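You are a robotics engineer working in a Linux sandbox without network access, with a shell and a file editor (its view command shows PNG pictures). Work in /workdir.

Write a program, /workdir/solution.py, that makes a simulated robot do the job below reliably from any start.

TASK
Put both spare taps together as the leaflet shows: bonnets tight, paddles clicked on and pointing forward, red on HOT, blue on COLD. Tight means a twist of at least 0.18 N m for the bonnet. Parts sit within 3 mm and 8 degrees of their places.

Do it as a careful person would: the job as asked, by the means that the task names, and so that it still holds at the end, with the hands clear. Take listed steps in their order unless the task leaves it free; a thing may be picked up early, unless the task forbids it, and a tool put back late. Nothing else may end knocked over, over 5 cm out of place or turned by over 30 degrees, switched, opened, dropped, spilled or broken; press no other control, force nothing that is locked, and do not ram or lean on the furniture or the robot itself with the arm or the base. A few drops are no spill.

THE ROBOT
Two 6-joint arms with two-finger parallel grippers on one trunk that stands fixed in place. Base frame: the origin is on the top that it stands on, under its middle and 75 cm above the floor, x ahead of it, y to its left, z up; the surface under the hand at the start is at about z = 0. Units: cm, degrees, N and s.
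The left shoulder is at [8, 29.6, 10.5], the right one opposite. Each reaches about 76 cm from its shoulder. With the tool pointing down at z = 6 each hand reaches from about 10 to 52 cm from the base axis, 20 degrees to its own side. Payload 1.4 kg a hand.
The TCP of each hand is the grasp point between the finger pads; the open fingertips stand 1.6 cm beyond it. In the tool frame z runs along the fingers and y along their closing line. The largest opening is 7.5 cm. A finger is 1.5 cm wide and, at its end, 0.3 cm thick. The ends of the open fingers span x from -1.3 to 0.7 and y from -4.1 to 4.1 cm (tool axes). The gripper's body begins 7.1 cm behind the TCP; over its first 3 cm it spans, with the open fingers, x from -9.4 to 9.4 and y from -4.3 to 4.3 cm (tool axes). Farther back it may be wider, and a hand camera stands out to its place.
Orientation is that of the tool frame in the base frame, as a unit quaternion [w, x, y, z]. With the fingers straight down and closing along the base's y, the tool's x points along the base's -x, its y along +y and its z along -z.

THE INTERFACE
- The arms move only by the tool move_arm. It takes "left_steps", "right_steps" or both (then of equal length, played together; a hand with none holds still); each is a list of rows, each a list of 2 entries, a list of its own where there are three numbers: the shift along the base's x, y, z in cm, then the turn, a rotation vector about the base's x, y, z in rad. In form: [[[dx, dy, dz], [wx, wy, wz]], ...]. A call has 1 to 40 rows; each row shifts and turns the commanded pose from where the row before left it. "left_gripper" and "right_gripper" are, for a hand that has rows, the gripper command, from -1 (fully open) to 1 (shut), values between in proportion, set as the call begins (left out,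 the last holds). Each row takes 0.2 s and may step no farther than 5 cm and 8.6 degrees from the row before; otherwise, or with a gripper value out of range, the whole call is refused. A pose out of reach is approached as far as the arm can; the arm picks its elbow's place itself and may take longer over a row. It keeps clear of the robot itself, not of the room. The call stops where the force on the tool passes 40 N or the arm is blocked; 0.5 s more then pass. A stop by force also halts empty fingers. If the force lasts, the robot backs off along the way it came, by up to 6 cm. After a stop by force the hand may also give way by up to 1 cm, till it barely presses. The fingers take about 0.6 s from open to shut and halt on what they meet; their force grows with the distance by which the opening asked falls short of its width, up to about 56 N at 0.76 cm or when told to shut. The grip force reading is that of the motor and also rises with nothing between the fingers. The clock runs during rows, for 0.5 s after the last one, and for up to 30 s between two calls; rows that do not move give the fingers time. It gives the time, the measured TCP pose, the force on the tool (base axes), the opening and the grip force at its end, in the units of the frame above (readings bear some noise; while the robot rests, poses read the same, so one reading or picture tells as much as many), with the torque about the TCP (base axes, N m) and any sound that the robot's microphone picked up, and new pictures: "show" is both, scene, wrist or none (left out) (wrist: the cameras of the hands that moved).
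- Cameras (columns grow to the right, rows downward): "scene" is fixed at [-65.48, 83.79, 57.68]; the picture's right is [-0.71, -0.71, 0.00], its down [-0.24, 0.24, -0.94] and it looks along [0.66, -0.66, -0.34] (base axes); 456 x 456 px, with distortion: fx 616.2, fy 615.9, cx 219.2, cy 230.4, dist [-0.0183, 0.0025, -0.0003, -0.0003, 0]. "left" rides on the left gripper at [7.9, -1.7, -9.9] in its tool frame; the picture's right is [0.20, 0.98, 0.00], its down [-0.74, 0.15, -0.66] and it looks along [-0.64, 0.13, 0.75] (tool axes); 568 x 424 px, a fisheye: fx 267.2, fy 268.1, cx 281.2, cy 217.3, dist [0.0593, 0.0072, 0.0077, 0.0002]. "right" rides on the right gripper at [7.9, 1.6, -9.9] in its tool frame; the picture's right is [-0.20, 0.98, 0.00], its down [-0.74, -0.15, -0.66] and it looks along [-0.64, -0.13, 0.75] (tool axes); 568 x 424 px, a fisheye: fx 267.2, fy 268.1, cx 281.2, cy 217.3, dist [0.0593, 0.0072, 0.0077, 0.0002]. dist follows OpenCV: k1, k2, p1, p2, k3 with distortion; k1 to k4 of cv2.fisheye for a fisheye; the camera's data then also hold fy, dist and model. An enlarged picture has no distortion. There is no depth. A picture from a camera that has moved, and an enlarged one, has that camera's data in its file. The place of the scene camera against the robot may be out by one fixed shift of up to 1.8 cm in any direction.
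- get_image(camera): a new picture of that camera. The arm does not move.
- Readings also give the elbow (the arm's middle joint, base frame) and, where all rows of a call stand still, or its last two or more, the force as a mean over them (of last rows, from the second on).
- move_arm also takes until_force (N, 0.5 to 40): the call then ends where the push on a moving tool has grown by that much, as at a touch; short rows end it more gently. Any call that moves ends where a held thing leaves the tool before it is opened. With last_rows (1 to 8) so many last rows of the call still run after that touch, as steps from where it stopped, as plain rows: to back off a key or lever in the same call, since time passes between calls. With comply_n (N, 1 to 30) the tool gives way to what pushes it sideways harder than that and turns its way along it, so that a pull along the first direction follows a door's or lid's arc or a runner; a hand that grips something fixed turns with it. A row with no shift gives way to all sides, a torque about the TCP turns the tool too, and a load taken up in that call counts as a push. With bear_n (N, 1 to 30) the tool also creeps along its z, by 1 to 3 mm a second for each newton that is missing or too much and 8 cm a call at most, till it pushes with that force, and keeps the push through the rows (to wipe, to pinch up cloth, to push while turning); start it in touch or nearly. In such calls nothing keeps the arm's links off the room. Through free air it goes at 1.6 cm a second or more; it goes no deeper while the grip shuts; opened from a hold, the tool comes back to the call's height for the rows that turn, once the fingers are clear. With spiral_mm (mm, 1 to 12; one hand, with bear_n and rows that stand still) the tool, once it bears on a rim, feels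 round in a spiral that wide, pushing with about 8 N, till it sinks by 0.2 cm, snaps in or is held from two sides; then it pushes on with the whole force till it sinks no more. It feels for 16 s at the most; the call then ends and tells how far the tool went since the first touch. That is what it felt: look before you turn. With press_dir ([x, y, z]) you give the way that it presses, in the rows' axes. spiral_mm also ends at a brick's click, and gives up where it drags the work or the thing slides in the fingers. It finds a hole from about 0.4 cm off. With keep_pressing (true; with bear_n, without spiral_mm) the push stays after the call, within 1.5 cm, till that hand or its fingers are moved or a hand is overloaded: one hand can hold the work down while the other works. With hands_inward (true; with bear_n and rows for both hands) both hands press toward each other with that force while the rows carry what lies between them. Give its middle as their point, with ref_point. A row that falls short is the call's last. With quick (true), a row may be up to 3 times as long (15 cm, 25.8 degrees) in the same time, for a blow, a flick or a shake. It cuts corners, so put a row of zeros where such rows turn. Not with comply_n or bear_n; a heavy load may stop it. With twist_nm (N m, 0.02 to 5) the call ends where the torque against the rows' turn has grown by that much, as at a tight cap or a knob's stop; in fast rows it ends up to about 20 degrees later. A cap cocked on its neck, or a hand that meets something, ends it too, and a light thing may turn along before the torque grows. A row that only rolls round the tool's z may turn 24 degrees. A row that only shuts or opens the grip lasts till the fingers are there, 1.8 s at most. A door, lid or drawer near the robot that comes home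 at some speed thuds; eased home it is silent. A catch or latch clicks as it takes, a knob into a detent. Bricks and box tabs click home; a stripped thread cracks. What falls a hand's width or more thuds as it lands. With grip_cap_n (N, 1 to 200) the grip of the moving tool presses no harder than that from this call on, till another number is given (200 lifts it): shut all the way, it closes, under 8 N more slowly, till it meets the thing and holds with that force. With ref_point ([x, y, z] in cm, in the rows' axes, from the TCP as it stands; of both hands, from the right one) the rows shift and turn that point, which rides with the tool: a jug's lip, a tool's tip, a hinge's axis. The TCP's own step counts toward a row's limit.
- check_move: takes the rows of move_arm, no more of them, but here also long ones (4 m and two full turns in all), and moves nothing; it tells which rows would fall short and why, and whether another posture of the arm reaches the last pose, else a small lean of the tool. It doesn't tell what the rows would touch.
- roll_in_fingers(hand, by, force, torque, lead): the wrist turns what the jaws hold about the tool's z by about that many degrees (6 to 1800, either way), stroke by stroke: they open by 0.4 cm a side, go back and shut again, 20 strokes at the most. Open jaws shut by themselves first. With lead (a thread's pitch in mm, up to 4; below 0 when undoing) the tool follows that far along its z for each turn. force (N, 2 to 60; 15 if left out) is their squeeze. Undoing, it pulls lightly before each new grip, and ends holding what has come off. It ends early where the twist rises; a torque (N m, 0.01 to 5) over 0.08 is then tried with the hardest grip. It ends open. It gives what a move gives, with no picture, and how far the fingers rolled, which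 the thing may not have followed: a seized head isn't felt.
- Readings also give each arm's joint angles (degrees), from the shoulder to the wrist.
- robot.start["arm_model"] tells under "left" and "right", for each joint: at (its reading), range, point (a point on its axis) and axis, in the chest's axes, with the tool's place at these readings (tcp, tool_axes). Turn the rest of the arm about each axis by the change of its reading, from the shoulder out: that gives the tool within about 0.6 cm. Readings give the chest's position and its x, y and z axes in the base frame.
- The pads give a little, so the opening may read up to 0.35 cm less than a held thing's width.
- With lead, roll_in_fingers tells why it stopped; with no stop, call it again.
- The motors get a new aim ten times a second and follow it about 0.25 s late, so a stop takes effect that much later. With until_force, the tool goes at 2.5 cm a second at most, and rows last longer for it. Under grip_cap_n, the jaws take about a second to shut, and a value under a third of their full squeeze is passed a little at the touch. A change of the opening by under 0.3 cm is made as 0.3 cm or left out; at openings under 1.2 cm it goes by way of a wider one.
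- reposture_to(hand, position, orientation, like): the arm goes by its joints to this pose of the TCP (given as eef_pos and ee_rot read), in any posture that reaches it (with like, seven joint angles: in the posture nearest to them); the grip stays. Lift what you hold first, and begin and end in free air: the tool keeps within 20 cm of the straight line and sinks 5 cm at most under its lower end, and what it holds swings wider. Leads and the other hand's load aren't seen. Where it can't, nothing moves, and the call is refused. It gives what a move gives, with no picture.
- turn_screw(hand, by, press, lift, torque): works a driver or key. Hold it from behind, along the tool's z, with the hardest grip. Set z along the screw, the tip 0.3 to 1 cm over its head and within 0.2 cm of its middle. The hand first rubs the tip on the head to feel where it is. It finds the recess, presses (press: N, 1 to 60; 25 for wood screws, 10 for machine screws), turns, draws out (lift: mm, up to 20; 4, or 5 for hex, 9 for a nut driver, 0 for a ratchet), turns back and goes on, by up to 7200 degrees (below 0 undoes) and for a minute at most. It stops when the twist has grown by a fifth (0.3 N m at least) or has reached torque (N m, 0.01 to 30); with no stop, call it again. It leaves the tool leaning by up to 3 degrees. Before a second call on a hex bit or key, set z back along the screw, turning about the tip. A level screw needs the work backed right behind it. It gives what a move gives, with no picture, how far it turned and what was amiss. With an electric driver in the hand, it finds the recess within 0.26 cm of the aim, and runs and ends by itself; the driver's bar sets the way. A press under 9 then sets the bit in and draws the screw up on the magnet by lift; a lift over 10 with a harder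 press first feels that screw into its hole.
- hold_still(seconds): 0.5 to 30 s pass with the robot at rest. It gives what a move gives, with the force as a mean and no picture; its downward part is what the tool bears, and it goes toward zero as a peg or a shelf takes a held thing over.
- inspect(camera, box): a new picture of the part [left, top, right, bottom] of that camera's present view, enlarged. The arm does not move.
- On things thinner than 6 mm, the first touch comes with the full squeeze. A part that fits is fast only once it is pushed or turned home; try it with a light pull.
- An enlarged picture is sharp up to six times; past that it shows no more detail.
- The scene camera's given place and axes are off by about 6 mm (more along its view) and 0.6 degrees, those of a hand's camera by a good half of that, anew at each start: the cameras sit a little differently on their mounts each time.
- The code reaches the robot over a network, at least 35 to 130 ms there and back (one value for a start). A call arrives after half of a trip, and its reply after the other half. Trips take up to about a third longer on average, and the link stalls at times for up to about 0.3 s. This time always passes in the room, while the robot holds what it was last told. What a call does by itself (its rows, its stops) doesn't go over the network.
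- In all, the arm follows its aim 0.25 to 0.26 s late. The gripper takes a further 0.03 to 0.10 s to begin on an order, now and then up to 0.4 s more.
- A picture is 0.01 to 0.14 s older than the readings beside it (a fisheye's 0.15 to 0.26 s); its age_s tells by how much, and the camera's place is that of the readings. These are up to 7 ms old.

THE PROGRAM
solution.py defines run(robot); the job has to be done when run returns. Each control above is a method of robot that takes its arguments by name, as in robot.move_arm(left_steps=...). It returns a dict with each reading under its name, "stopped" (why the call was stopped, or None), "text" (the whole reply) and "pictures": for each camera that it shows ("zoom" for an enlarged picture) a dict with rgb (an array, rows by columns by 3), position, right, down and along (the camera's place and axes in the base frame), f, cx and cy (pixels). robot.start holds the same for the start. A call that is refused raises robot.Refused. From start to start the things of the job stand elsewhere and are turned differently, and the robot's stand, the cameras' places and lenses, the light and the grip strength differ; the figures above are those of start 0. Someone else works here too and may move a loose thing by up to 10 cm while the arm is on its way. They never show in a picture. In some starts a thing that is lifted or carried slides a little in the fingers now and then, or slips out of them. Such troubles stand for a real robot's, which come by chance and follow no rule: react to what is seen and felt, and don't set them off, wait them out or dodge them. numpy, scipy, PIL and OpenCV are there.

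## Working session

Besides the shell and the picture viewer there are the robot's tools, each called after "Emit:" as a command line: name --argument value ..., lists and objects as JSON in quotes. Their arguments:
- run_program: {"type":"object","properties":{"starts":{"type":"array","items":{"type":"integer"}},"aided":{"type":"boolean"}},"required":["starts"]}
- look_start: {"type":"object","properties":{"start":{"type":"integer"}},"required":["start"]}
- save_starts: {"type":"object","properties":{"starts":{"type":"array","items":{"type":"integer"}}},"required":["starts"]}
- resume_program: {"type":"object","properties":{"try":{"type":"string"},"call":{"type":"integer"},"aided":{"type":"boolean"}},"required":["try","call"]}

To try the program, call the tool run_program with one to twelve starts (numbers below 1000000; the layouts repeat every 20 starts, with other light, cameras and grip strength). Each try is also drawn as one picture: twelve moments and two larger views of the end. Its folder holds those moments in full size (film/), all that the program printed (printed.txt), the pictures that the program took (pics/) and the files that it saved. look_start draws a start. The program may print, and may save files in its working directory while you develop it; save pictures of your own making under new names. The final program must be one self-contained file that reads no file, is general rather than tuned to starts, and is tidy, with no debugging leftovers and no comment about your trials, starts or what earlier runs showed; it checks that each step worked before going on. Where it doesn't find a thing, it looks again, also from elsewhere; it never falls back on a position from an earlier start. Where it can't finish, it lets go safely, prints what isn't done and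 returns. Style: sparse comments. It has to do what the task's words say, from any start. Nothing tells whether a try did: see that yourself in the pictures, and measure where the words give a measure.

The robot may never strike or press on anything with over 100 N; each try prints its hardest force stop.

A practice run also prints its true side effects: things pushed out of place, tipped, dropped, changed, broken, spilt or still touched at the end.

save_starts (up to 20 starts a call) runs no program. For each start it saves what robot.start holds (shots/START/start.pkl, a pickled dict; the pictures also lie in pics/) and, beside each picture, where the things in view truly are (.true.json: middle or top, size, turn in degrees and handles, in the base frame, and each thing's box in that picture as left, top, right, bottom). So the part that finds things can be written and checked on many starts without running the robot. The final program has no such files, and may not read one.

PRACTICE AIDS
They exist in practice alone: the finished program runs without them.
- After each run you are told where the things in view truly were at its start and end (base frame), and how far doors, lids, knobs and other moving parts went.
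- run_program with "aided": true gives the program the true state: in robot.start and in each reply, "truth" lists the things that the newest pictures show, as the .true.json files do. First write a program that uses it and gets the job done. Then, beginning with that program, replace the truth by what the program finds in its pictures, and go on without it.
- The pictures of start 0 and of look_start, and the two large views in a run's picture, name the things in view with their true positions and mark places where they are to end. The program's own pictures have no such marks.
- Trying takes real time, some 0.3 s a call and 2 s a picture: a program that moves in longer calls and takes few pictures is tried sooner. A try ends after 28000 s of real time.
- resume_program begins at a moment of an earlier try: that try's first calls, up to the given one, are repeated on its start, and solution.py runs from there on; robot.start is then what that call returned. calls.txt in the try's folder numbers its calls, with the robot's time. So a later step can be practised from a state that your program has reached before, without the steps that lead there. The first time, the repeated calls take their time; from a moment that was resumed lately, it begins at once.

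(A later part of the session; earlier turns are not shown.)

Emit:
run_program --starts '[300,301,302,303,305,307,309,310,312,314,315,318]' --aided false

```text
start 300: the program ran to its end; ended at 912 s after 509 calls; force stops 0; side effects: none; picture: runs/028_start300/film.png
truly, at the start (base frame, cm): seal cup middle [18.1, -0.6, 1.5], turned 68.0 degrees; valve stem middle [17.2, 34.0, 2.2], turned -167.0 degrees; spring middle [26.6, 31.7, 0.6], turned -180.0 degrees; seal cup middle [24.5, -17.3, 1.5], turned 142.0 degrees; valve stem middle [16.6, -15.8, 2.7], turned -138.0 degrees; spring middle [17.8, 3.2, 1.2], turned 103.0 degrees; bonnet middle [33.1, 17.1, 1.8], turned 162.0 degrees; red paddle middle [30.0, -22.1, 1.3], turned -12.0 degrees; bonnet middle [30.0, -13.0, 1.8], turned -90.0 degrees; blue paddle middle [32.2, 28.6, 1.3], turned 77.0 degrees; leaflet middle [53.0, -31.2, 13.3], turned -90.0 degrees; blue cold water paddle middle [45.0, 34.8, 20.0], turned to -0.0 degrees (shut 0.0, open 20.0); tap holder middle [28.5, 2.0, 3.8], turned -90.0 degrees; tap kit board middle [28.5, 2.0, 0.7], turned -90.0 degrees; drip tray grille middle [48.2, 40.2, 2.8], turned -92.0 degrees; red hot water paddle middle [45.4, 45.1, 20.0], turned to -0.0 degrees (shut 0.0, open 20.0)
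truly, at the end (base frame, cm): valve stem middle [28.2, -3.0, 7.7], turned -146.0 degrees; bonnet middle [28.3, 7.0, 7.3], turned 38.0 degrees; red paddle middle [26.2, 7.0, 9.5], turned -90.0 degrees; bonnet middle [28.3, -3.0, 7.3], turned -111.0 degrees; blue paddle middle [26.2, -3.0, 9.5], turned -90.0 degrees; drip tray grille middle [48.2, 40.2, 2.8], turned -92.0 degrees; dispenser plug middle [37.0, -62.5, 18.0], turned 180.0 degrees; drip tray middle [48.2, 40.2, 1.9], turned -92.0 degrees; leaflet middle [53.0, -31.2, 13.3], turned -90.0 degrees; water dispenser middle [59.0, 39.7, 19.3], turned -92.0 degrees; tap holder middle [28.5, 2.0, 3.8], turned -90.0 degrees; tap kit board middle [28.5, 2.0, 0.7], turned -90.0 degrees; grey and yellow cloth middle [57.3, 12.3, 1.1], its own corners [[49.1, 19.0, 0.3], [44.2, 19.5, 0.3], [55.0, 22.8, 0.3], [48.2, 15.5, 0.8]], 32% lying open
truly, parts that move: blue cold water paddle turns from 0 (shut) to 20 (open) degrees: -0 at the start, -0 to -0 on the way, -0 at the end; red hot water paddle turns from 0 (shut) to 20 (open) degrees: -0 at the start, -0 to -0 on the way, -0 at the end
the spring is not where it was; trying again
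the spring is not where it was; trying again
the blue paddle did not go onto the COLD tap; trying again
both taps are put together

start 301: the program ran to its end; ended at 737 s after 441 calls; force stops 0; side effects: none; picture: runs/028_start301/film.png
truly, at the start (base frame, cm): seal cup middle [17.9, 10.1, 1.5], turned 33.0 degrees; valve stem middle [15.5, 22.0, 2.2], turned -56.0 degrees; spring middle [25.2, 22.7, 1.2], turned -24.0 degrees; seal cup middle [17.1, -15.4, 1.5], turned 72.0 degrees; valve stem middle [20.3, -9.2, 2.7], turned 86.0 degrees; spring middle [18.7, 5.1, 1.2], turned 0.0 degrees; bonnet middle [30.0, 17.0, 1.8], turned -90.0 degrees; red paddle middle [26.2, -24.1, 1.3], turned 62.0 degrees; bonnet middle [32.9, -14.3, 1.8], turned 103.0 degrees; blue paddle middle [29.6, 31.8, 1.1], turned -109.0 degrees; blue cold water paddle middle [45.0, 34.8, 20.0], turned to -0.0 degrees (shut 0.0, open 20.0); leaflet middle [59.9, -22.1, 13.3], turned -95.0 degrees; tap holder middle [28.5, 2.0, 3.8], turned -90.0 degrees; tap kit board middle [28.5, 2.0, 0.7], turned -90.0 degrees; drip tray grille middle [48.2, 40.2, 2.8], turned -92.0 degrees; red hot water paddle middle [45.4, 45.1, 20.0], turned to -0.0 degrees (shut 0.0, open 20.0)
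truly, at the end (base frame, cm): valve stem middle [28.2, -3.0, 7.7], turned 74.0 degrees; bonnet middle [28.3, 7.0, 7.3], turned -133.0 degrees; red paddle middle [26.3, 7.0, 9.5], turned -90.0 degrees; bonnet middle [28.3, -3.0, 7.3], turned 39.0 degrees; blue paddle middle [26.2, -3.0, 9.5], turned -91.0 degrees; blue cold water paddle middle [45.0, 34.8, 20.0], turned to -0.0 degrees (shut 0.0, open 20.0); red hot water paddle middle [45.4, 45.1, 20.0], turned to -0.0 degrees (shut 0.0, open 20.0); drip tray grille middle [48.2, 40.2, 2.8], turned -92.0 degrees; dispenser plug middle [37.0, -62.5, 18.0], turned 180.0 degrees; drip tray middle [48.2, 40.2, 1.9], turned -92.0 degrees; water dispenser middle [59.0, 39.7, 19.3], turned -92.0 degrees; leaflet middle [59.9, -22.1, 13.3], turned -95.0 degrees; tap holder middle [28.5, 2.0, 3.8], turned -90.0 degrees; tap kit board middle [28.5, 2.0, 0.7], turned -90.0 degrees; bottle seat middle [61.3, 39.6, 35.3], turned -92.0 degrees; grey and yellow cloth middle [57.3, 12.3, 1.1], its own corners [[49.1, 19.0, 0.3], [44.2, 19.5, 0.3], [55.0, 22.8, 0.3], [48.2, 15.5, 0.8]], 32% lying open
truly, parts that move: blue cold water paddle turns from 0 (shut) to 20 (open) degrees: -0 at the start, -0 to -0 on the way, -0 at the end; red hot water paddle turns from 0 (shut) to 20 (open) degrees: -0 at the start, -0 to -0 on the way, -0 at the end
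both taps are put together

start 302: the program ran to its end; ended at 1202 s after 566 calls; force stops 0; side effects: none; picture: runs/028_start302/film.png
truly, at the start (base frame, cm): seal cup middle [19.8, 2.9, 1.5], turned -84.0 degrees; valve stem middle [16.9, 24.3, 2.2], turned 155.0 degrees; spring middle [19.1, 18.8, 1.2], turned -95.0 degrees; seal cup middle [33.1, -33.8, 1.5], turned 33.0 degrees; valve stem middle [26.6, -33.7, 2.7], turned 8.0 degrees; spring middle [21.3, -16.6, 1.2], turned -46.0 degrees; bonnet middle [29.4, 9.5, 1.8], turned -63.0 degrees; red paddle middle [19.3, -9.5, 1.3], turned -146.0 degrees; bonnet middle [30.9, -26.4, 1.8], turned 119.0 degrees; blue paddle middle [33.7, 21.0, 1.1], turned 179.0 degrees; red hot water paddle middle [45.4, 35.1, 20.0], turned to -0.0 degrees (shut 0.0, open 20.0); leaflet middle [57.7, -34.6, 13.3], turned -89.0 degrees; blue cold water paddle middle [45.0, 24.8, 20.0], turned to -0.0 degrees (shut 0.0, open 20.0); drip tray grille middle [48.2, 30.2, 2.8], turned -92.0 degrees; drip tray middle [48.2, 30.2, 1.9], turned -92.0 degrees; tap holder middle [28.5, -8.0, 3.8], turned -90.0 degrees
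truly, at the end (base frame, cm): bonnet middle [28.2, -3.0, 7.3], turned -122.0 degrees; red paddle middle [26.2, -3.0, 9.5], turned -90.0 degrees; bonnet middle [28.2, -13.0, 7.3], turned 46.0 degrees; blue paddle middle [26.2, -13.0, 9.5], turned -90.0 degrees; red hot water paddle middle [45.4, 35.1, 20.0], turned to -0.0 degrees (shut 0.0, open 20.0); blue cold water paddle middle [45.0, 24.8, 20.0], turned to -0.0 degrees (shut 0.0, open 20.0); drip tray grille middle [48.2, 30.2, 2.8], turned -92.0 degrees; drip tray middle [48.2, 30.2, 1.9], turned -92.0 degrees; leaflet middle [57.7, -34.6, 13.3], turned -89.0 degrees; tap holder middle [28.4, -8.0, 3.8], turned -90.0 degrees; tap kit board middle [28.5, -8.0, 0.7], turned -90.0 degrees; dispenser plug middle [37.0, -72.5, 18.0], turned 180.0 degrees; water dispenser middle [59.0, 29.7, 19.3], turned -92.0 degrees; bottle seat middle [61.3, 29.6, 35.3], turned -92.0 degrees
truly, parts that move: red hot water paddle turns from 0 (shut) to 20 (open) degrees: -0 at the start, -0 to -0 on the way, -0 at the end; blue cold water paddle turns from 0 (shut) to 20 (open) degrees: -0 at the start, -0 to -0 on the way, -0 at the end
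stopped in row 5 (right hand): the held thing left the tool; trying again
stopped in row 11 (right hand): the held thing left the tool; trying again
stopped in row 25 (right hand): the held thing left the tool; trying again
stopped in row 18 (left hand): the held thing left the tool; trying again
both taps are put together

start 303: the program ran to its end; ended at 827 s after 491 calls; force stops 0; side effects: none; picture: runs/028_start303/film.png
truly, at the start (base frame, cm): seal cup middle [17.9, -6.8, 1.5], turned 36.0 degrees; valve stem middle [39.7, 24.4, 2.2], turned -44.0 degrees; spring middle [23.8, 13.1, 1.2], turned -54.0 degrees; seal cup middle [16.6, 3.3, 1.5], turned 173.0 degrees; valve stem middle [22.1, -21.4, 2.7], turned 104.0 degrees; spring middle [31.0, -27.5, 1.2], turned -21.0 degrees; bonnet middle [31.7, 9.0, 1.8], turned -49.0 degrees; red paddle middle [28.5, -33.4, 1.3], turned 25.0 degrees; bonnet middle [32.4, -22.5, 1.8], turned 144.0 degrees; blue paddle middle [22.1, 27.0, 0.8], turned 103.0 degrees; leaflet middle [55.6, -36.2, 13.3], turned -90.0 degrees; red hot water paddle middle [45.4, 35.1, 20.0], turned to -0.0 degrees (shut 0.0, open 20.0); blue cold water paddle middle [45.0, 24.8, 20.0], turned to -0.0 degrees (shut 0.0, open 20.0); drip tray grille middle [48.2, 30.2, 2.8], turned -92.0 degrees; drip tray middle [48.2, 30.2, 1.9], turned -92.0 degrees; tap holder middle [28.5, -8.0, 3.8], turned -90.0 degrees
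truly, at the end (base frame, cm): valve stem middle [28.3, -13.0, 7.7], turned 111.0 degrees; bonnet middle [28.3, -3.0, 7.3], turned -150.0 degrees; red paddle middle [26.2, -3.0, 9.5], turned -90.0 degrees; bonnet middle [28.3, -13.0, 7.3], turned 130.0 degrees; blue paddle middle [26.2, -13.0, 9.5], turned -90.0 degrees; blue cold water paddle middle [45.0, 24.8, 20.0], turned to -0.0 degrees (shut 0.0, open 20.0); drip tray grille middle [48.2, 30.2, 2.8], turned -92.0 degrees; drip tray middle [48.2, 30.2, 1.9], turned -92.0 degrees; leaflet middle [55.6, -36.2, 13.3], turned -90.0 degrees; tap holder middle [28.5, -8.0, 3.8], turned -90.0 degrees; tap kit board middle [28.5, -8.0, 0.7], turned -90.0 degrees; dispenser plug middle [37.0, -72.5, 18.0], turned 180.0 degrees; water dispenser middle [59.0, 29.7, 19.3], turned -92.0 degrees; bottle seat middle [61.3, 29.6, 35.3], turned -92.0 degrees
truly, parts that move: red hot water paddle turns from 0 (shut) to 20 (open) degrees: -0 at the start, -0 to -0 on the way, -0 at the end; blue cold water paddle turns from 0 (shut) to 20 (open) degrees: -0 at the start, -0 to -0 on the way, -0 at the end
the spring did not go onto the HOT tap; trying again
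the spring did not go onto the HOT tap; trying again
both taps are put together

start 305: the program ran to its end; ended at 948 s after 535 calls; force stops 0; side effects: none; picture: runs/028_start305/film.png
truly, at the start (base frame, cm): seal cup middle [24.9, 17.4, 1.5], turned -169.0 degrees; valve stem middle [22.7, 27.2, 2.7], turned 103.0 degrees; spring middle [35.0, 26.4, 1.2], turned 145.0 degrees; seal cup middle [20.7, 16.8, 1.5], turned 23.0 degrees; valve stem middle [27.5, -17.2, 2.7], turned 46.0 degrees; spring middle [16.5, -18.6, 1.2], turned 38.0 degrees; bonnet middle [29.7, 20.4, 1.8], turned -132.0 degrees; red paddle middle [18.9, -12.7, 1.3], turned 26.0 degrees; bonnet middle [30.0, -13.0, 1.8], turned -90.0 degrees; blue paddle middle [20.2, 38.3, 0.8], turned 153.0 degrees; leaflet middle [55.6, -21.7, 13.3], turned -97.0 degrees; blue cold water paddle middle [45.0, 34.8, 20.0], turned to -0.0 degrees (shut 0.0, open 20.0); tap holder middle [28.5, 2.0, 3.8], turned -90.0 degrees; tap kit board middle [28.5, 2.0, 0.7], turned -90.0 degrees; red hot water paddle middle [45.4, 45.1, 20.0], turned to -0.0 degrees (shut 0.0, open 20.0); drip tray grille middle [48.2, 40.2, 2.8], turned -92.0 degrees
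truly, at the end (base frame, cm): valve stem middle [28.3, -3.1, 7.7], turned 64.0 degrees; bonnet middle [28.3, 7.0, 7.3], turned 160.0 degrees; red paddle middle [26.3, 7.0, 9.5], turned -91.0 degrees; bonnet middle [28.3, -3.0, 7.3], turned -111.0 degrees; blue paddle middle [26.2, -3.0, 9.5], turned -90.0 degrees; blue cold water paddle middle [45.0, 34.8, 20.0], turned to -0.0 degrees (shut 0.0, open 20.0); red hot water paddle middle [45.4, 45.1, 20.0], turned to -0.0 degrees (shut 0.0, open 20.0); drip tray grille middle [48.2, 40.2, 2.8], turned -92.0 degrees; dispenser plug middle [37.0, -62.5, 18.0], turned 180.0 degrees; drip tray middle [48.2, 40.2, 1.9], turned -92.0 degrees; leaflet middle [55.6, -21.7, 13.3], turned -97.0 degrees; water dispenser middle [59.0, 39.7, 19.3], turned -92.0 degrees; tap holder middle [28.5, 2.0, 3.8], turned -90.0 degrees; tap kit board middle [28.5, 2.0, 0.7], turned -90.0 degrees; grey and yellow cloth middle [57.3, 12.3, 1.1], its own corners [[49.1, 19.0, 0.3], [44.2, 19.5, 0.3], [55.0, 22.8, 0.3], [48.2, 15.5, 0.8]], 32% lying open
truly, parts that move: blue cold water paddle turns from 0 (shut) to 20 (open) degrees: -0 at the start, -0 to -0 on the way, -0 at the end; red hot water paddle turns from 0 (shut) to 20 (open) degrees: -0 at the start, -0 to -0 on the way, -0 at the end
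stopped in row 16 (right hand): the held thing left the tool; trying again
something is in the way of the fingers at the red paddle; trying again
both taps are put together

start 307: the program ran to its end; ended at 822 s after 465 calls; force stops 0; side effects: none; picture: runs/028_start307/film.png
truly, at the start (base frame, cm): seal cup middle [16.6, 7.6, 1.5], turned -140.0 degrees; valve stem middle [33.3, 35.6, 2.2], turned 48.0 degrees; spring middle [16.9, 36.9, 0.7], turned 124.0 degrees; seal cup middle [22.9, -13.9, 1.5], turned -124.0 degrees; valve stem middle [19.4, -23.2, 2.7], turned -22.0 degrees; spring middle [16.6, 2.5, 1.2], turned -59.0 degrees; bonnet middle [28.7, 16.9, 1.8], turned -113.0 degrees; red paddle middle [30.9, -18.6, 1.3], turned 107.0 degrees; bonnet middle [30.0, -13.0, 1.8], turned -90.0 degrees; blue paddle middle [27.1, 25.0, 1.3], turned 176.0 degrees; blue cold water paddle middle [45.0, 34.8, 20.0], turned to -0.0 degrees (shut 0.0, open 20.0); leaflet middle [57.3, -18.9, 13.3], turned -91.0 degrees; tap holder middle [28.5, 2.0, 3.8], turned -90.0 degrees; tap kit board middle [28.5, 2.0, 0.7], turned -90.0 degrees; drip tray grille middle [48.2, 40.2, 2.8], turned -92.0 degrees; red hot water paddle middle [45.4, 45.1, 20.0], turned to -0.0 degrees (shut 0.0, open 20.0)
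truly, at the end (base frame, cm): valve stem middle [28.2, -3.0, 7.7], turned 17.0 degrees; bonnet middle [28.3, 7.0, 7.3], turned -155.0 degrees; red paddle middle [26.2, 7.0, 9.5], turned -90.0 degrees; bonnet middle [28.3, -3.0, 7.3], turned -153.0 degrees; blue paddle middle [26.2, -3.0, 9.5], turned -90.0 degrees; blue cold water paddle middle [45.0, 34.8, 20.0], turned to -0.0 degrees (shut 0.0, open 20.0); red hot water paddle middle [45.4, 45.1, 20.0], turned to -0.0 degrees (shut 0.0, open 20.0); dispenser plug middle [37.0, -62.5, 18.0], turned 180.0 degrees; drip tray grille middle [48.2, 40.2, 2.8], turned -92.0 degrees; drip tray middle [48.2, 40.2, 1.9], turned -92.0 degrees; water dispenser middle [59.0, 39.7, 19.3], turned -92.0 degrees; leaflet middle [57.3, -18.9, 13.3], turned -91.0 degrees; tap holder middle [28.5, 2.0, 3.8], turned -90.0 degrees; tap kit board middle [28.5, 2.0, 0.7], turned -90.0 degrees; grey and yellow cloth middle [57.3, 12.3, 1.1], its own corners [[49.1, 19.0, 0.3], [44.2, 19.5, 0.3], [55.0, 22.8, 0.3], [48.2, 15.5, 0.8]], 32% lying open
truly, parts that move: blue cold water paddle turns from 0 (shut) to 20 (open) degrees: -0 at the start, -0 to -0 on the way, -0 at the end; red hot water paddle turns from 0 (shut) to 20 (open) degrees: -0 at the start, -0 to -0 on the way, -0 at the end
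stopped in row 4 (right hand): the held thing left the tool; trying again
both taps are put together

start 309: the program ran to its end; ended at 999 s after 641 calls; force stops 0; side effects: none; picture: runs/028_start309/film.png
truly, at the start (base frame, cm): seal cup middle [25.7, -23.5, 1.5], turned -82.0 degrees; valve stem middle [34.2, 20.1, 2.7], turned -77.0 degrees; spring middle [24.0, 14.5, 1.2], turned 123.0 degrees; seal cup middle [21.1, -14.0, 1.5], turned -89.0 degrees; valve stem middle [22.0, -24.8, 2.7], turned -105.0 degrees; bonnet middle [33.5, 9.7, 1.8], turned 32.0 degrees; red paddle middle [31.6, -31.9, 1.3], turned 70.0 degrees; bonnet middle [30.0, -23.0, 1.8], turned -90.0 degrees; blue paddle middle [15.0, 15.7, 1.0], turned -179.0 degrees; red hot water paddle middle [45.4, 35.1, 20.0], turned to -0.0 degrees (shut 0.0, open 20.0); leaflet middle [59.5, -30.1, 13.3], turned -92.0 degrees; blue cold water paddle middle [45.0, 24.8, 20.0], turned to -0.0 degrees (shut 0.0, open 20.0); drip tray grille middle [48.2, 30.2, 2.8], turned -92.0 degrees; drip tray middle [48.2, 30.2, 1.9], turned -92.0 degrees; tap holder middle [28.5, -8.0, 3.8], turned -90.0 degrees; tap kit board middle [28.5, -8.0, 0.7], turned -90.0 degrees
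truly, at the end (base frame, cm): bonnet middle [28.3, -3.0, 7.3], turned -31.0 degrees; red paddle middle [26.2, -3.0, 9.5], turned -90.0 degrees; bonnet middle [28.2, -13.0, 7.3], turned -118.0 degrees; blue paddle middle [26.2, -13.0, 9.5], turned -90.0 degrees; red hot water paddle middle [45.4, 35.1, 20.0], turned to -0.0 degrees (shut 0.0, open 20.0); blue cold water paddle middle [45.0, 24.8, 20.0], turned to -0.0 degrees (shut 0.0, open 20.0); drip tray grille middle [48.2, 30.2, 2.8], turned -92.0 degrees; drip tray middle [48.2, 30.2, 1.9], turned -92.0 degrees; tap holder middle [28.5, -8.0, 3.8], turned -90.0 degrees; tap kit board middle [28.5, -8.0, 0.7], turned -90.0 degrees; leaflet middle [59.5, -30.1, 13.3], turned -92.0 degrees; dispenser plug middle [37.0, -72.5, 18.0], turned 180.0 degrees; water dispenser middle [59.0, 29.7, 19.3], turned -92.0 degrees; bottle seat middle [61.3, 29.6, 35.3], turned -92.0 degrees
truly, parts that move: red hot water paddle turns from 0 (shut) to 20 (open) degrees: -0 at the start, -0 to -0 on the way, -0 at the end; blue cold water paddle turns from 0 (shut) to 20 (open) degrees: -0 at the start, -0 to -0 on the way, -0 at the end
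the seal cup did not go onto the COLD tap; trying again
the seal cup did not go onto the HOT tap; trying again
the seal cup did not go onto the HOT tap; trying again
the seal cup did not go onto the HOT tap; trying again
the seal cup did not go onto the HOT tap; trying again
the seal cup did not go onto the HOT tap; trying again
the seal cup did not go onto the HOT tap; trying again
the seal cup did not go onto the HOT tap; trying again
the valve stem did not go onto the HOT tap; trying again
the left arm fell short; trying again
both taps are put together

start 310: the program ran to its end; ended at 308 s after 242 calls; force stops 0; side effects: none; picture: runs/028_start310/film.png
truly, at the start (base frame, cm): seal cup middle [19.5, 10.2, 1.5], turned 79.0 degrees; valve stem middle [24.6, 25.1, 2.7], turned -115.0 degrees; spring middle [34.8, 27.7, 1.2], turned -115.0 degrees; seal cup middle [21.0, 1.2, 1.5], turned -91.0 degrees; valve stem middle [21.8, -20.7, 2.7], turned 14.0 degrees; spring middle [17.4, -13.1, 1.2], turned -152.0 degrees; bonnet middle [28.9, 15.9, 1.8], turned 73.0 degrees; red paddle middle [30.0, -23.9, 1.3], turned -18.0 degrees; bonnet middle [30.0, -13.0, 1.8], turned -90.0 degrees; blue paddle middle [28.4, 33.6, 1.0], turned -147.0 degrees; leaflet middle [53.5, -20.9, 13.3], turned -92.0 degrees; blue cold water paddle middle [45.0, 34.8, 20.0], turned to -0.0 degrees (shut 0.0, open 20.0); tap holder middle [28.5, 2.0, 3.8], turned -90.0 degrees; drip tray grille middle [48.2, 40.2, 2.8], turned -92.0 degrees; tap kit board middle [28.5, 2.0, 0.7], turned -90.0 degrees; red hot water paddle middle [45.4, 45.1, 20.0], turned to -0.0 degrees (shut 0.0, open 20.0)
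truly, at the end (base frame, cm): seal cup middle [28.3, 7.0, 5.7], turned 90.0 degrees; valve stem middle [28.3, 7.0, 7.7], turned -142.0 degrees; spring middle [28.3, 7.1, 7.7], turned -37.0 degrees; seal cup middle [28.3, -3.0, 5.7], turned -132.0 degrees; valve stem middle [28.2, -3.0, 7.7], turned 34.0 degrees; spring middle [28.3, -3.1, 7.7], turned -132.0 degrees; bonnet middle [28.9, 15.9, 1.8], turned 73.0 degrees; red paddle middle [30.0, -23.9, 1.3], turned -18.0 degrees; bonnet middle [30.0, -13.0, 1.8], turned -90.0 degrees; blue paddle middle [28.4, 33.6, 1.0], turned -147.0 degrees; blue cold water paddle middle [45.0, 34.8, 20.0], turned to -0.0 degrees (shut 0.0, open 20.0); red hot water paddle middle [45.4, 45.1, 20.0], turned to -0.0 degrees (shut 0.0, open 20.0); dispenser plug middle [37.0, -62.5, 18.0], turned 180.0 degrees; drip tray grille middle [48.2, 40.2, 2.8], turned -92.0 degrees; drip tray middle [48.2, 40.2, 1.9], turned -92.0 degrees; leaflet middle [53.5, -20.9, 13.3], turned -92.0 degrees
truly, parts that move: blue cold water paddle turns from 0 (shut) to 20 (open) degrees: -0 at the start, -0 to -0 on the way, -0 at the end; red hot water paddle turns from 0 (shut) to 20 (open) degrees: -0 at the start, -0 to -0 on the way, -0 at the end
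the left arm fell short; trying again
the left arm fell short; trying again
the left arm fell short; trying again
the left arm fell short; trying again
the left arm fell short; trying again
the left arm fell short; trying again
the left arm fell short; trying again
the left arm fell short; trying again
the left arm fell short; trying again
the left arm fell short; trying again
the left arm fell short; trying again
the left arm fell short; trying again
the left arm fell short; trying again
the left arm fell short; trying again
the left arm fell short; trying again
the left arm fell short; trying again
giving up: too many setbacks
not done: bonnet on HOT, bonnet on COLD, red paddle on HOT, blue paddle on COLD, bonnet tight on HOT, bonnet tight on COLD

start 312: the program ran to its end; ended at 905 s after 530 calls; force stops 0; side effects: none; picture: runs/028_start312/film.png
truly, at the start (base frame, cm): seal cup middle [18.4, 4.2, 1.5], turned -118.0 degrees; valve stem middle [24.9, 21.1, 2.2], turned 129.0 degrees; spring middle [38.8, 20.3, 0.7], turned 19.0 degrees; seal cup middle [19.5, -38.4, 1.5], turned -20.0 degrees; valve stem middle [23.7, -34.0, 2.7], turned -59.0 degrees; spring middle [25.7, -30.6, 1.2], turned -128.0 degrees; bonnet middle [29.0, 2.7, 1.8], turned -73.0 degrees; red paddle middle [29.4, -37.6, 1.3], turned 28.0 degrees; bonnet middle [31.8, -28.0, 1.8], turned 1.0 degrees; blue paddle middle [25.6, 11.5, 1.3], turned -172.0 degrees; red hot water paddle middle [45.4, 30.1, 20.0], turned to -0.0 degrees (shut 0.0, open 20.0); leaflet middle [55.7, -44.5, 13.3], turned -94.0 degrees; tap holder middle [28.5, -13.0, 3.8], turned -90.0 degrees; tap kit board middle [28.5, -13.0, 0.7], turned -90.0 degrees; blue cold water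 paddle middle [45.0, 19.8, 20.0], turned to -0.0 degrees (shut 0.0, open 20.0); drip tray grille middle [48.2, 25.2, 2.8], turned -92.0 degrees
truly, at the end (base frame, cm): bonnet middle [28.3, -18.0, 7.3], turned -99.0 degrees; red paddle middle [26.2, -8.0, 9.5], turned -89.0 degrees; bonnet middle [28.3, -8.0, 7.3], turned 21.0 degrees; blue paddle middle [26.2, -18.0, 9.5], turned -90.0 degrees; red hot water paddle middle [45.4, 30.1, 20.0], turned to -0.0 degrees (shut 0.0, open 20.0); blue cold water paddle middle [45.0, 19.8, 20.0], turned to -0.0 degrees (shut 0.0, open 20.0); tap holder middle [28.5, -13.0, 3.8], turned -90.0 degrees; tap kit board middle [28.5, -13.0, 0.7], turned -90.0 degrees; drip tray grille middle [48.2, 25.2, 2.8], turned -92.0 degrees; drip tray middle [48.2, 25.2, 1.9], turned -92.0 degrees; leaflet middle [55.7, -44.5, 13.3], turned -94.0 degrees; water dispenser middle [59.0, 24.7, 19.3], turned -92.0 degrees; dispenser plug middle [37.0, -77.5, 18.0], turned 180.0 degrees; bottle seat middle [61.3, 24.6, 35.3], turned -92.0 degrees
truly, parts that move: red hot water paddle turns from 0 (shut) to 20 (open) degrees: -0 at the start, -0 to -0 on the way, -0 at the end; blue cold water paddle turns from 0 (shut) to 20 (open) degrees: -0 at the start, -0 to -0 on the way, -0 at the end
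stopped in row 18 (right hand): the held thing left the tool; trying again
the valve stem did not go onto the HOT tap; trying again
stopped in row 23 (right hand): the held thing left the tool; trying again
both taps are put together

start 314: the program ran to its end; ended at 764 s after 476 calls; force stops 0; side effects: none; picture: runs/028_start314/film.png
truly, at the start (base frame, cm): seal cup middle [19.7, -17.2, 1.5], turned -107.0 degrees; valve stem middle [25.8, 14.9, 2.2], turned -102.0 degrees; spring middle [27.1, 2.8, 1.2], turned -124.0 degrees; seal cup middle [20.8, -27.3, 1.5], turned 13.0 degrees; valve stem middle [24.5, -42.0, 2.7], turned 57.0 degrees; spring middle [17.1, -46.5, 1.2], turned -69.0 degrees; bonnet middle [30.0, -8.0, 1.8], turned -90.0 degrees; red paddle middle [31.5, -46.5, 1.3], turned -90.0 degrees; bonnet middle [34.2, -40.6, 1.8], turned 81.0 degrees; blue paddle middle [17.5, 9.4, 0.8], turned 93.0 degrees; tap holder middle [28.5, -23.0, 3.8], turned -90.0 degrees; tap kit board middle [28.5, -23.0, 0.7], turned -90.0 degrees; red hot water paddle middle [45.4, 20.1, 20.0], turned to -0.0 degrees (shut 0.0, open 20.0); drip tray grille middle [48.2, 15.2, 2.8], turned -92.0 degrees; blue cold water paddle middle [45.0, 9.8, 20.0], turned to -0.0 degrees (shut 0.0, open 20.0); drip tray middle [48.2, 15.2, 1.9], turned -92.0 degrees
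truly, at the end (base frame, cm): seal cup middle [28.3, -28.0, 5.7], turned -146.0 degrees; valve stem middle [28.3, -28.0, 7.7], turned -165.0 degrees; spring middle [28.3, -17.9, 7.6], turned -169.0 degrees; seal cup middle [28.3, -18.1, 5.7], turned 0.0 degrees; valve stem middle [28.3, -18.0, 7.7], turned 134.0 degrees; spring middle [28.3, -28.1, 7.6], turned -9.0 degrees; bonnet middle [28.3, -28.0, 7.3], turned -162.0 degrees; red paddle middle [26.2, -18.0, 9.5], turned -90.0 degrees; bonnet middle [28.3, -18.0, 7.3], turned 49.0 degrees; blue paddle middle [26.2, -28.0, 9.5], turned -90.0 degrees; tap holder middle [28.5, -23.0, 3.8], turned -90.0 degrees; tap kit board middle [28.5, -23.0, 0.7], turned -90.0 degrees; red hot water paddle middle [45.4, 20.1, 20.0], turned to -0.0 degrees (shut 0.0, open 20.0); leaflet middle [56.1, -52.7, 13.3], turned -101.0 degrees; drip tray grille middle [48.2, 15.2, 2.8], turned -92.0 degrees; blue cold water paddle middle [45.0, 9.8, 20.0], turned to -0.0 degrees (shut 0.0, open 20.0)
truly, parts that move: red hot water paddle turns from 0 (shut) to 20 (open) degrees: -0 at the start, -0 to -0 on the way, -0 at the end; blue cold water paddle turns from 0 (shut) to 20 (open) degrees: -0 at the start, -0 to -0 on the way, -0 at the end
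the seal cup did not go onto the HOT tap; trying again
the valve stem did not go onto the COLD tap; trying again
the spring did not go onto the HOT tap; trying again
the spring did not go onto the HOT tap; trying again
both taps are put together

start 315: the program ran to its end; ended at 744 s after 447 calls; force stops 0; side effects: none; picture: runs/028_start315/film.png
truly, at the start (base frame, cm): seal cup middle [19.1, -20.9, 1.5], turned 3.0 degrees; valve stem middle [24.6, 1.2, 2.7], turned 130.0 degrees; spring middle [30.2, 13.7, 0.7], turned 81.0 degrees; seal cup middle [25.9, -47.4, 1.5], turned -23.0 degrees; valve stem middle [20.4, -33.3, 2.7], turned 14.0 degrees; spring middle [24.9, -41.3, 1.2], turned 77.0 degrees; bonnet middle [28.1, -8.7, 1.8], turned -78.0 degrees; red paddle middle [31.5, -46.5, 1.3], turned -90.0 degrees; bonnet middle [29.7, -40.5, 1.8], turned 47.0 degrees; blue paddle middle [22.3, 13.0, 0.8], turned 168.0 degrees; red hot water paddle middle [45.4, 20.1, 20.0], turned to -0.0 degrees (shut 0.0, open 20.0); blue cold water paddle middle [45.0, 9.8, 20.0], turned to -0.0 degrees (shut 0.0, open 20.0); drip tray grille middle [48.2, 15.2, 2.8], turned -92.0 degrees; drip tray middle [48.2, 15.2, 1.9], turned -92.0 degrees; water dispenser middle [59.0, 14.7, 19.3], turned -92.0 degrees; tap holder middle [28.5, -23.0, 3.8], turned -90.0 degrees
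truly, at the end (base frame, cm): valve stem middle [28.2, -28.0, 7.7], turned 44.0 degrees; bonnet middle [28.3, -18.0, 7.3], turned -118.0 degrees; red paddle middle [26.2, -18.0, 9.5], turned -89.0 degrees; bonnet middle [28.2, -28.0, 7.3], turned 3.0 degrees; blue paddle middle [26.2, -28.0, 9.5], turned -90.0 degrees; tap holder middle [28.4, -23.0, 3.8], turned -90.0 degrees; tap kit board middle [28.5, -23.0, 0.7], turned -90.0 degrees; red hot water paddle middle [45.4, 20.1, 20.0], turned to -0.0 degrees (shut 0.0, open 20.0); leaflet middle [54.7, -49.5, 13.3], turned -96.0 degrees; blue cold water paddle middle [45.0, 9.8, 20.0], turned to -0.0 degrees (shut 0.0, open 20.0); drip tray grille middle [48.2, 15.2, 2.8], turned -92.0 degrees; drip tray middle [48.2, 15.2, 1.9], turned -92.0 degrees; water dispenser middle [59.0, 14.7, 19.3], turned -92.0 degrees; grey and yellow cloth middle [57.3, -12.7, 1.1], its own corners [[49.1, -6.0, 0.3], [44.2, -5.5, 0.3], [55.0, -2.2, 0.3], [48.2, -9.5, 0.8]], 32% lying open
truly, parts that move: red hot water paddle turns from 0 (shut) to 20 (open) degrees: -0 at the start, -0 to -0 on the way, -0 at the end; blue cold water paddle turns from 0 (shut) to 20 (open) degrees: -0 at the start, -0 to -0 on the way, -0 at the end
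the seal cup is not where it was; trying again
both taps are put together

start 318: the program ran to its end; ended at 711 s after 439 calls; force stops 0; side effects: none; picture: runs/028_start318/film.png
truly, at the start (base frame, cm): seal cup middle [17.0, 21.7, 1.5], turned -35.0 degrees; valve stem middle [25.1, 32.6, 2.7], turned -149.0 degrees; spring middle [16.0, 44.9, 0.7], turned -72.0 degrees; seal cup middle [20.1, 18.0, 1.5], turned -170.0 degrees; spring middle [21.0, 5.5, 1.2], turned -122.0 degrees; bonnet middle [28.8, 26.0, 1.8], turned -73.0 degrees; red paddle middle [31.5, -11.5, 1.3], turned -90.0 degrees; bonnet middle [29.1, -5.5, 1.8], turned 18.0 degrees; blue paddle middle [32.6, 42.5, 1.1], turned 159.0 degrees; tap holder middle [28.5, 12.0, 3.8], turned -90.0 degrees; tap kit board middle [28.5, 12.0, 0.7], turned -90.0 degrees; grey and yellow cloth middle [57.3, 22.3, 1.1], its own corners [[49.1, 29.0, 0.3], [44.2, 29.5, 0.3], [55.0, 32.8, 0.3], [48.2, 25.5, 0.8]], 32% lying open; dispenser plug middle [37.0, -52.5, 18.0], turned 180.0 degrees; blue cold water paddle middle [45.0, 44.8, 20.0], turned to -0.0 degrees (shut 0.0, open 20.0); leaflet middle [60.6, -7.9, 13.3], turned -89.0 degrees; drip tray grille middle [48.2, 50.2, 2.8], turned -92.0 degrees
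truly, at the end (base frame, cm): valve stem middle [28.2, 7.0, 7.7], turned -34.0 degrees; bonnet middle [28.3, 17.0, 7.3], turned -133.0 degrees; red paddle middle [26.2, 17.0, 9.5], turned -90.0 degrees; bonnet middle [28.3, 7.0, 7.3], turned -42.0 degrees; blue paddle middle [26.2, 6.9, 9.5], turned -88.0 degrees; dispenser plug middle [37.0, -52.5, 18.0], turned 180.0 degrees; blue cold water paddle middle [45.0, 44.8, 20.0], turned to -0.0 degrees (shut 0.0, open 20.0); red hot water paddle middle [45.4, 55.1, 20.0], turned to -0.0 degrees (shut 0.0, open 20.0); drip tray grille middle [48.2, 50.2, 2.8], turned -92.0 degrees; drip tray middle [48.2, 50.2, 1.9], turned -92.0 degrees; tap holder middle [28.5, 12.0, 3.8], turned -90.0 degrees; tap kit board middle [28.5, 12.0, 0.7], turned -90.0 degrees; water dispenser middle [59.0, 49.7, 19.3], turned -92.0 degrees; grey and yellow cloth middle [57.3, 22.3, 1.1], its own corners [[49.1, 29.0, 0.3], [44.2, 29.5, 0.3], [55.0, 32.8, 0.3], [48.2, 25.5, 0.8]], 32% lying open
truly, parts that move: blue cold water paddle turns from 0 (shut) to 20 (open) degrees: -0 at the start, -0 to -0 on the way, -0 at the end; red hot water paddle turns from 0 (shut) to 20 (open) degrees: -0 at the start, -0 to -0 on the way, -0 at the end
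the blue paddle did not go onto the COLD tap; trying again
both taps are put together
```

```bash
cd /workdir && ls runs/028_start310 runs/028_start310/pics | head -20; sed -n 175,245p runs/028_start310/calls.txt | cut -c1-260
```

```text
runs/028_start310:
calls.txt
film
film.png
pics
printed.txt
solution.py

runs/028_start310/pics:
000_left.json
000_left.png
000_right.json
000_right.png
000_scene.json
000_scene.png
002_right.json
002_right.png
003_zoom.json
003_zoom.png
004_zoom.json
175 220.8 s move_arm
176 223.6 s move_arm
177 223.6 s inspect
178 225.3 s move_arm
179 225.5 s check_move
180 228.5 s move_arm
181 228.8 s get_image
182 229.0 s inspect
183 231.0 s move_arm
184 232.0 s move_arm
185 232.1 s inspect
186 234.7 s move_arm
187 234.8 s inspect
188 237.2 s move_arm
189 238.6 s move_arm
190 238.7 s inspect
191 245.0 s move_arm
192 245.5 s check_move
193 252.1 s move_arm
194 252.1 s get_image
195 252.3 s inspect
196 253.9 s inspect
197 255.8 s move_arm
198 255.9 s inspect
199 257.5 s move_arm
200 260.5 s move_arm
201 260.6 s inspect
202 262.3 s move_arm
203 267.0 s move_arm
204 267.1 s get_image
205 267.3 s inspect
206 269.2 s move_arm
207 269.3 s inspect
208 270.7 s move_arm
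209 270.8 s inspect
210 272.4 s move_arm
211 272.5 s inspect
212 274.0 s move_arm
213 274.0 s inspect
214 275.5 s move_arm
215 277.1 s move_arm
216 278.6 s move_arm
217 278.7 s inspect
218 280.8 s move_arm
219 282.0 s move_arm
220 282.0 s inspect
221 283.9 s move_arm
222 284.7 s move_arm
223 285.8 s move_arm
224 286.6 s move_arm
225 287.6 s move_arm
226 288.4 s move_arm
227 289.4 s move_arm
228 290.6 s move_arm
229 291.5 s move_arm
230 292.5 s move_arm
231 293.1 s check_move
232 293.9 s move_arm
233 295.0 s move_arm
234 296.1 s move_arm
235 297.3 s move_arm
236 298.4 s move_arm
237 299.5 s move_arm
238 300.6 s move_arm
239 301.7 s move_arm
240 302.9 s move_arm
241 303.2 s check_move
242 308.2 s move_arm
```

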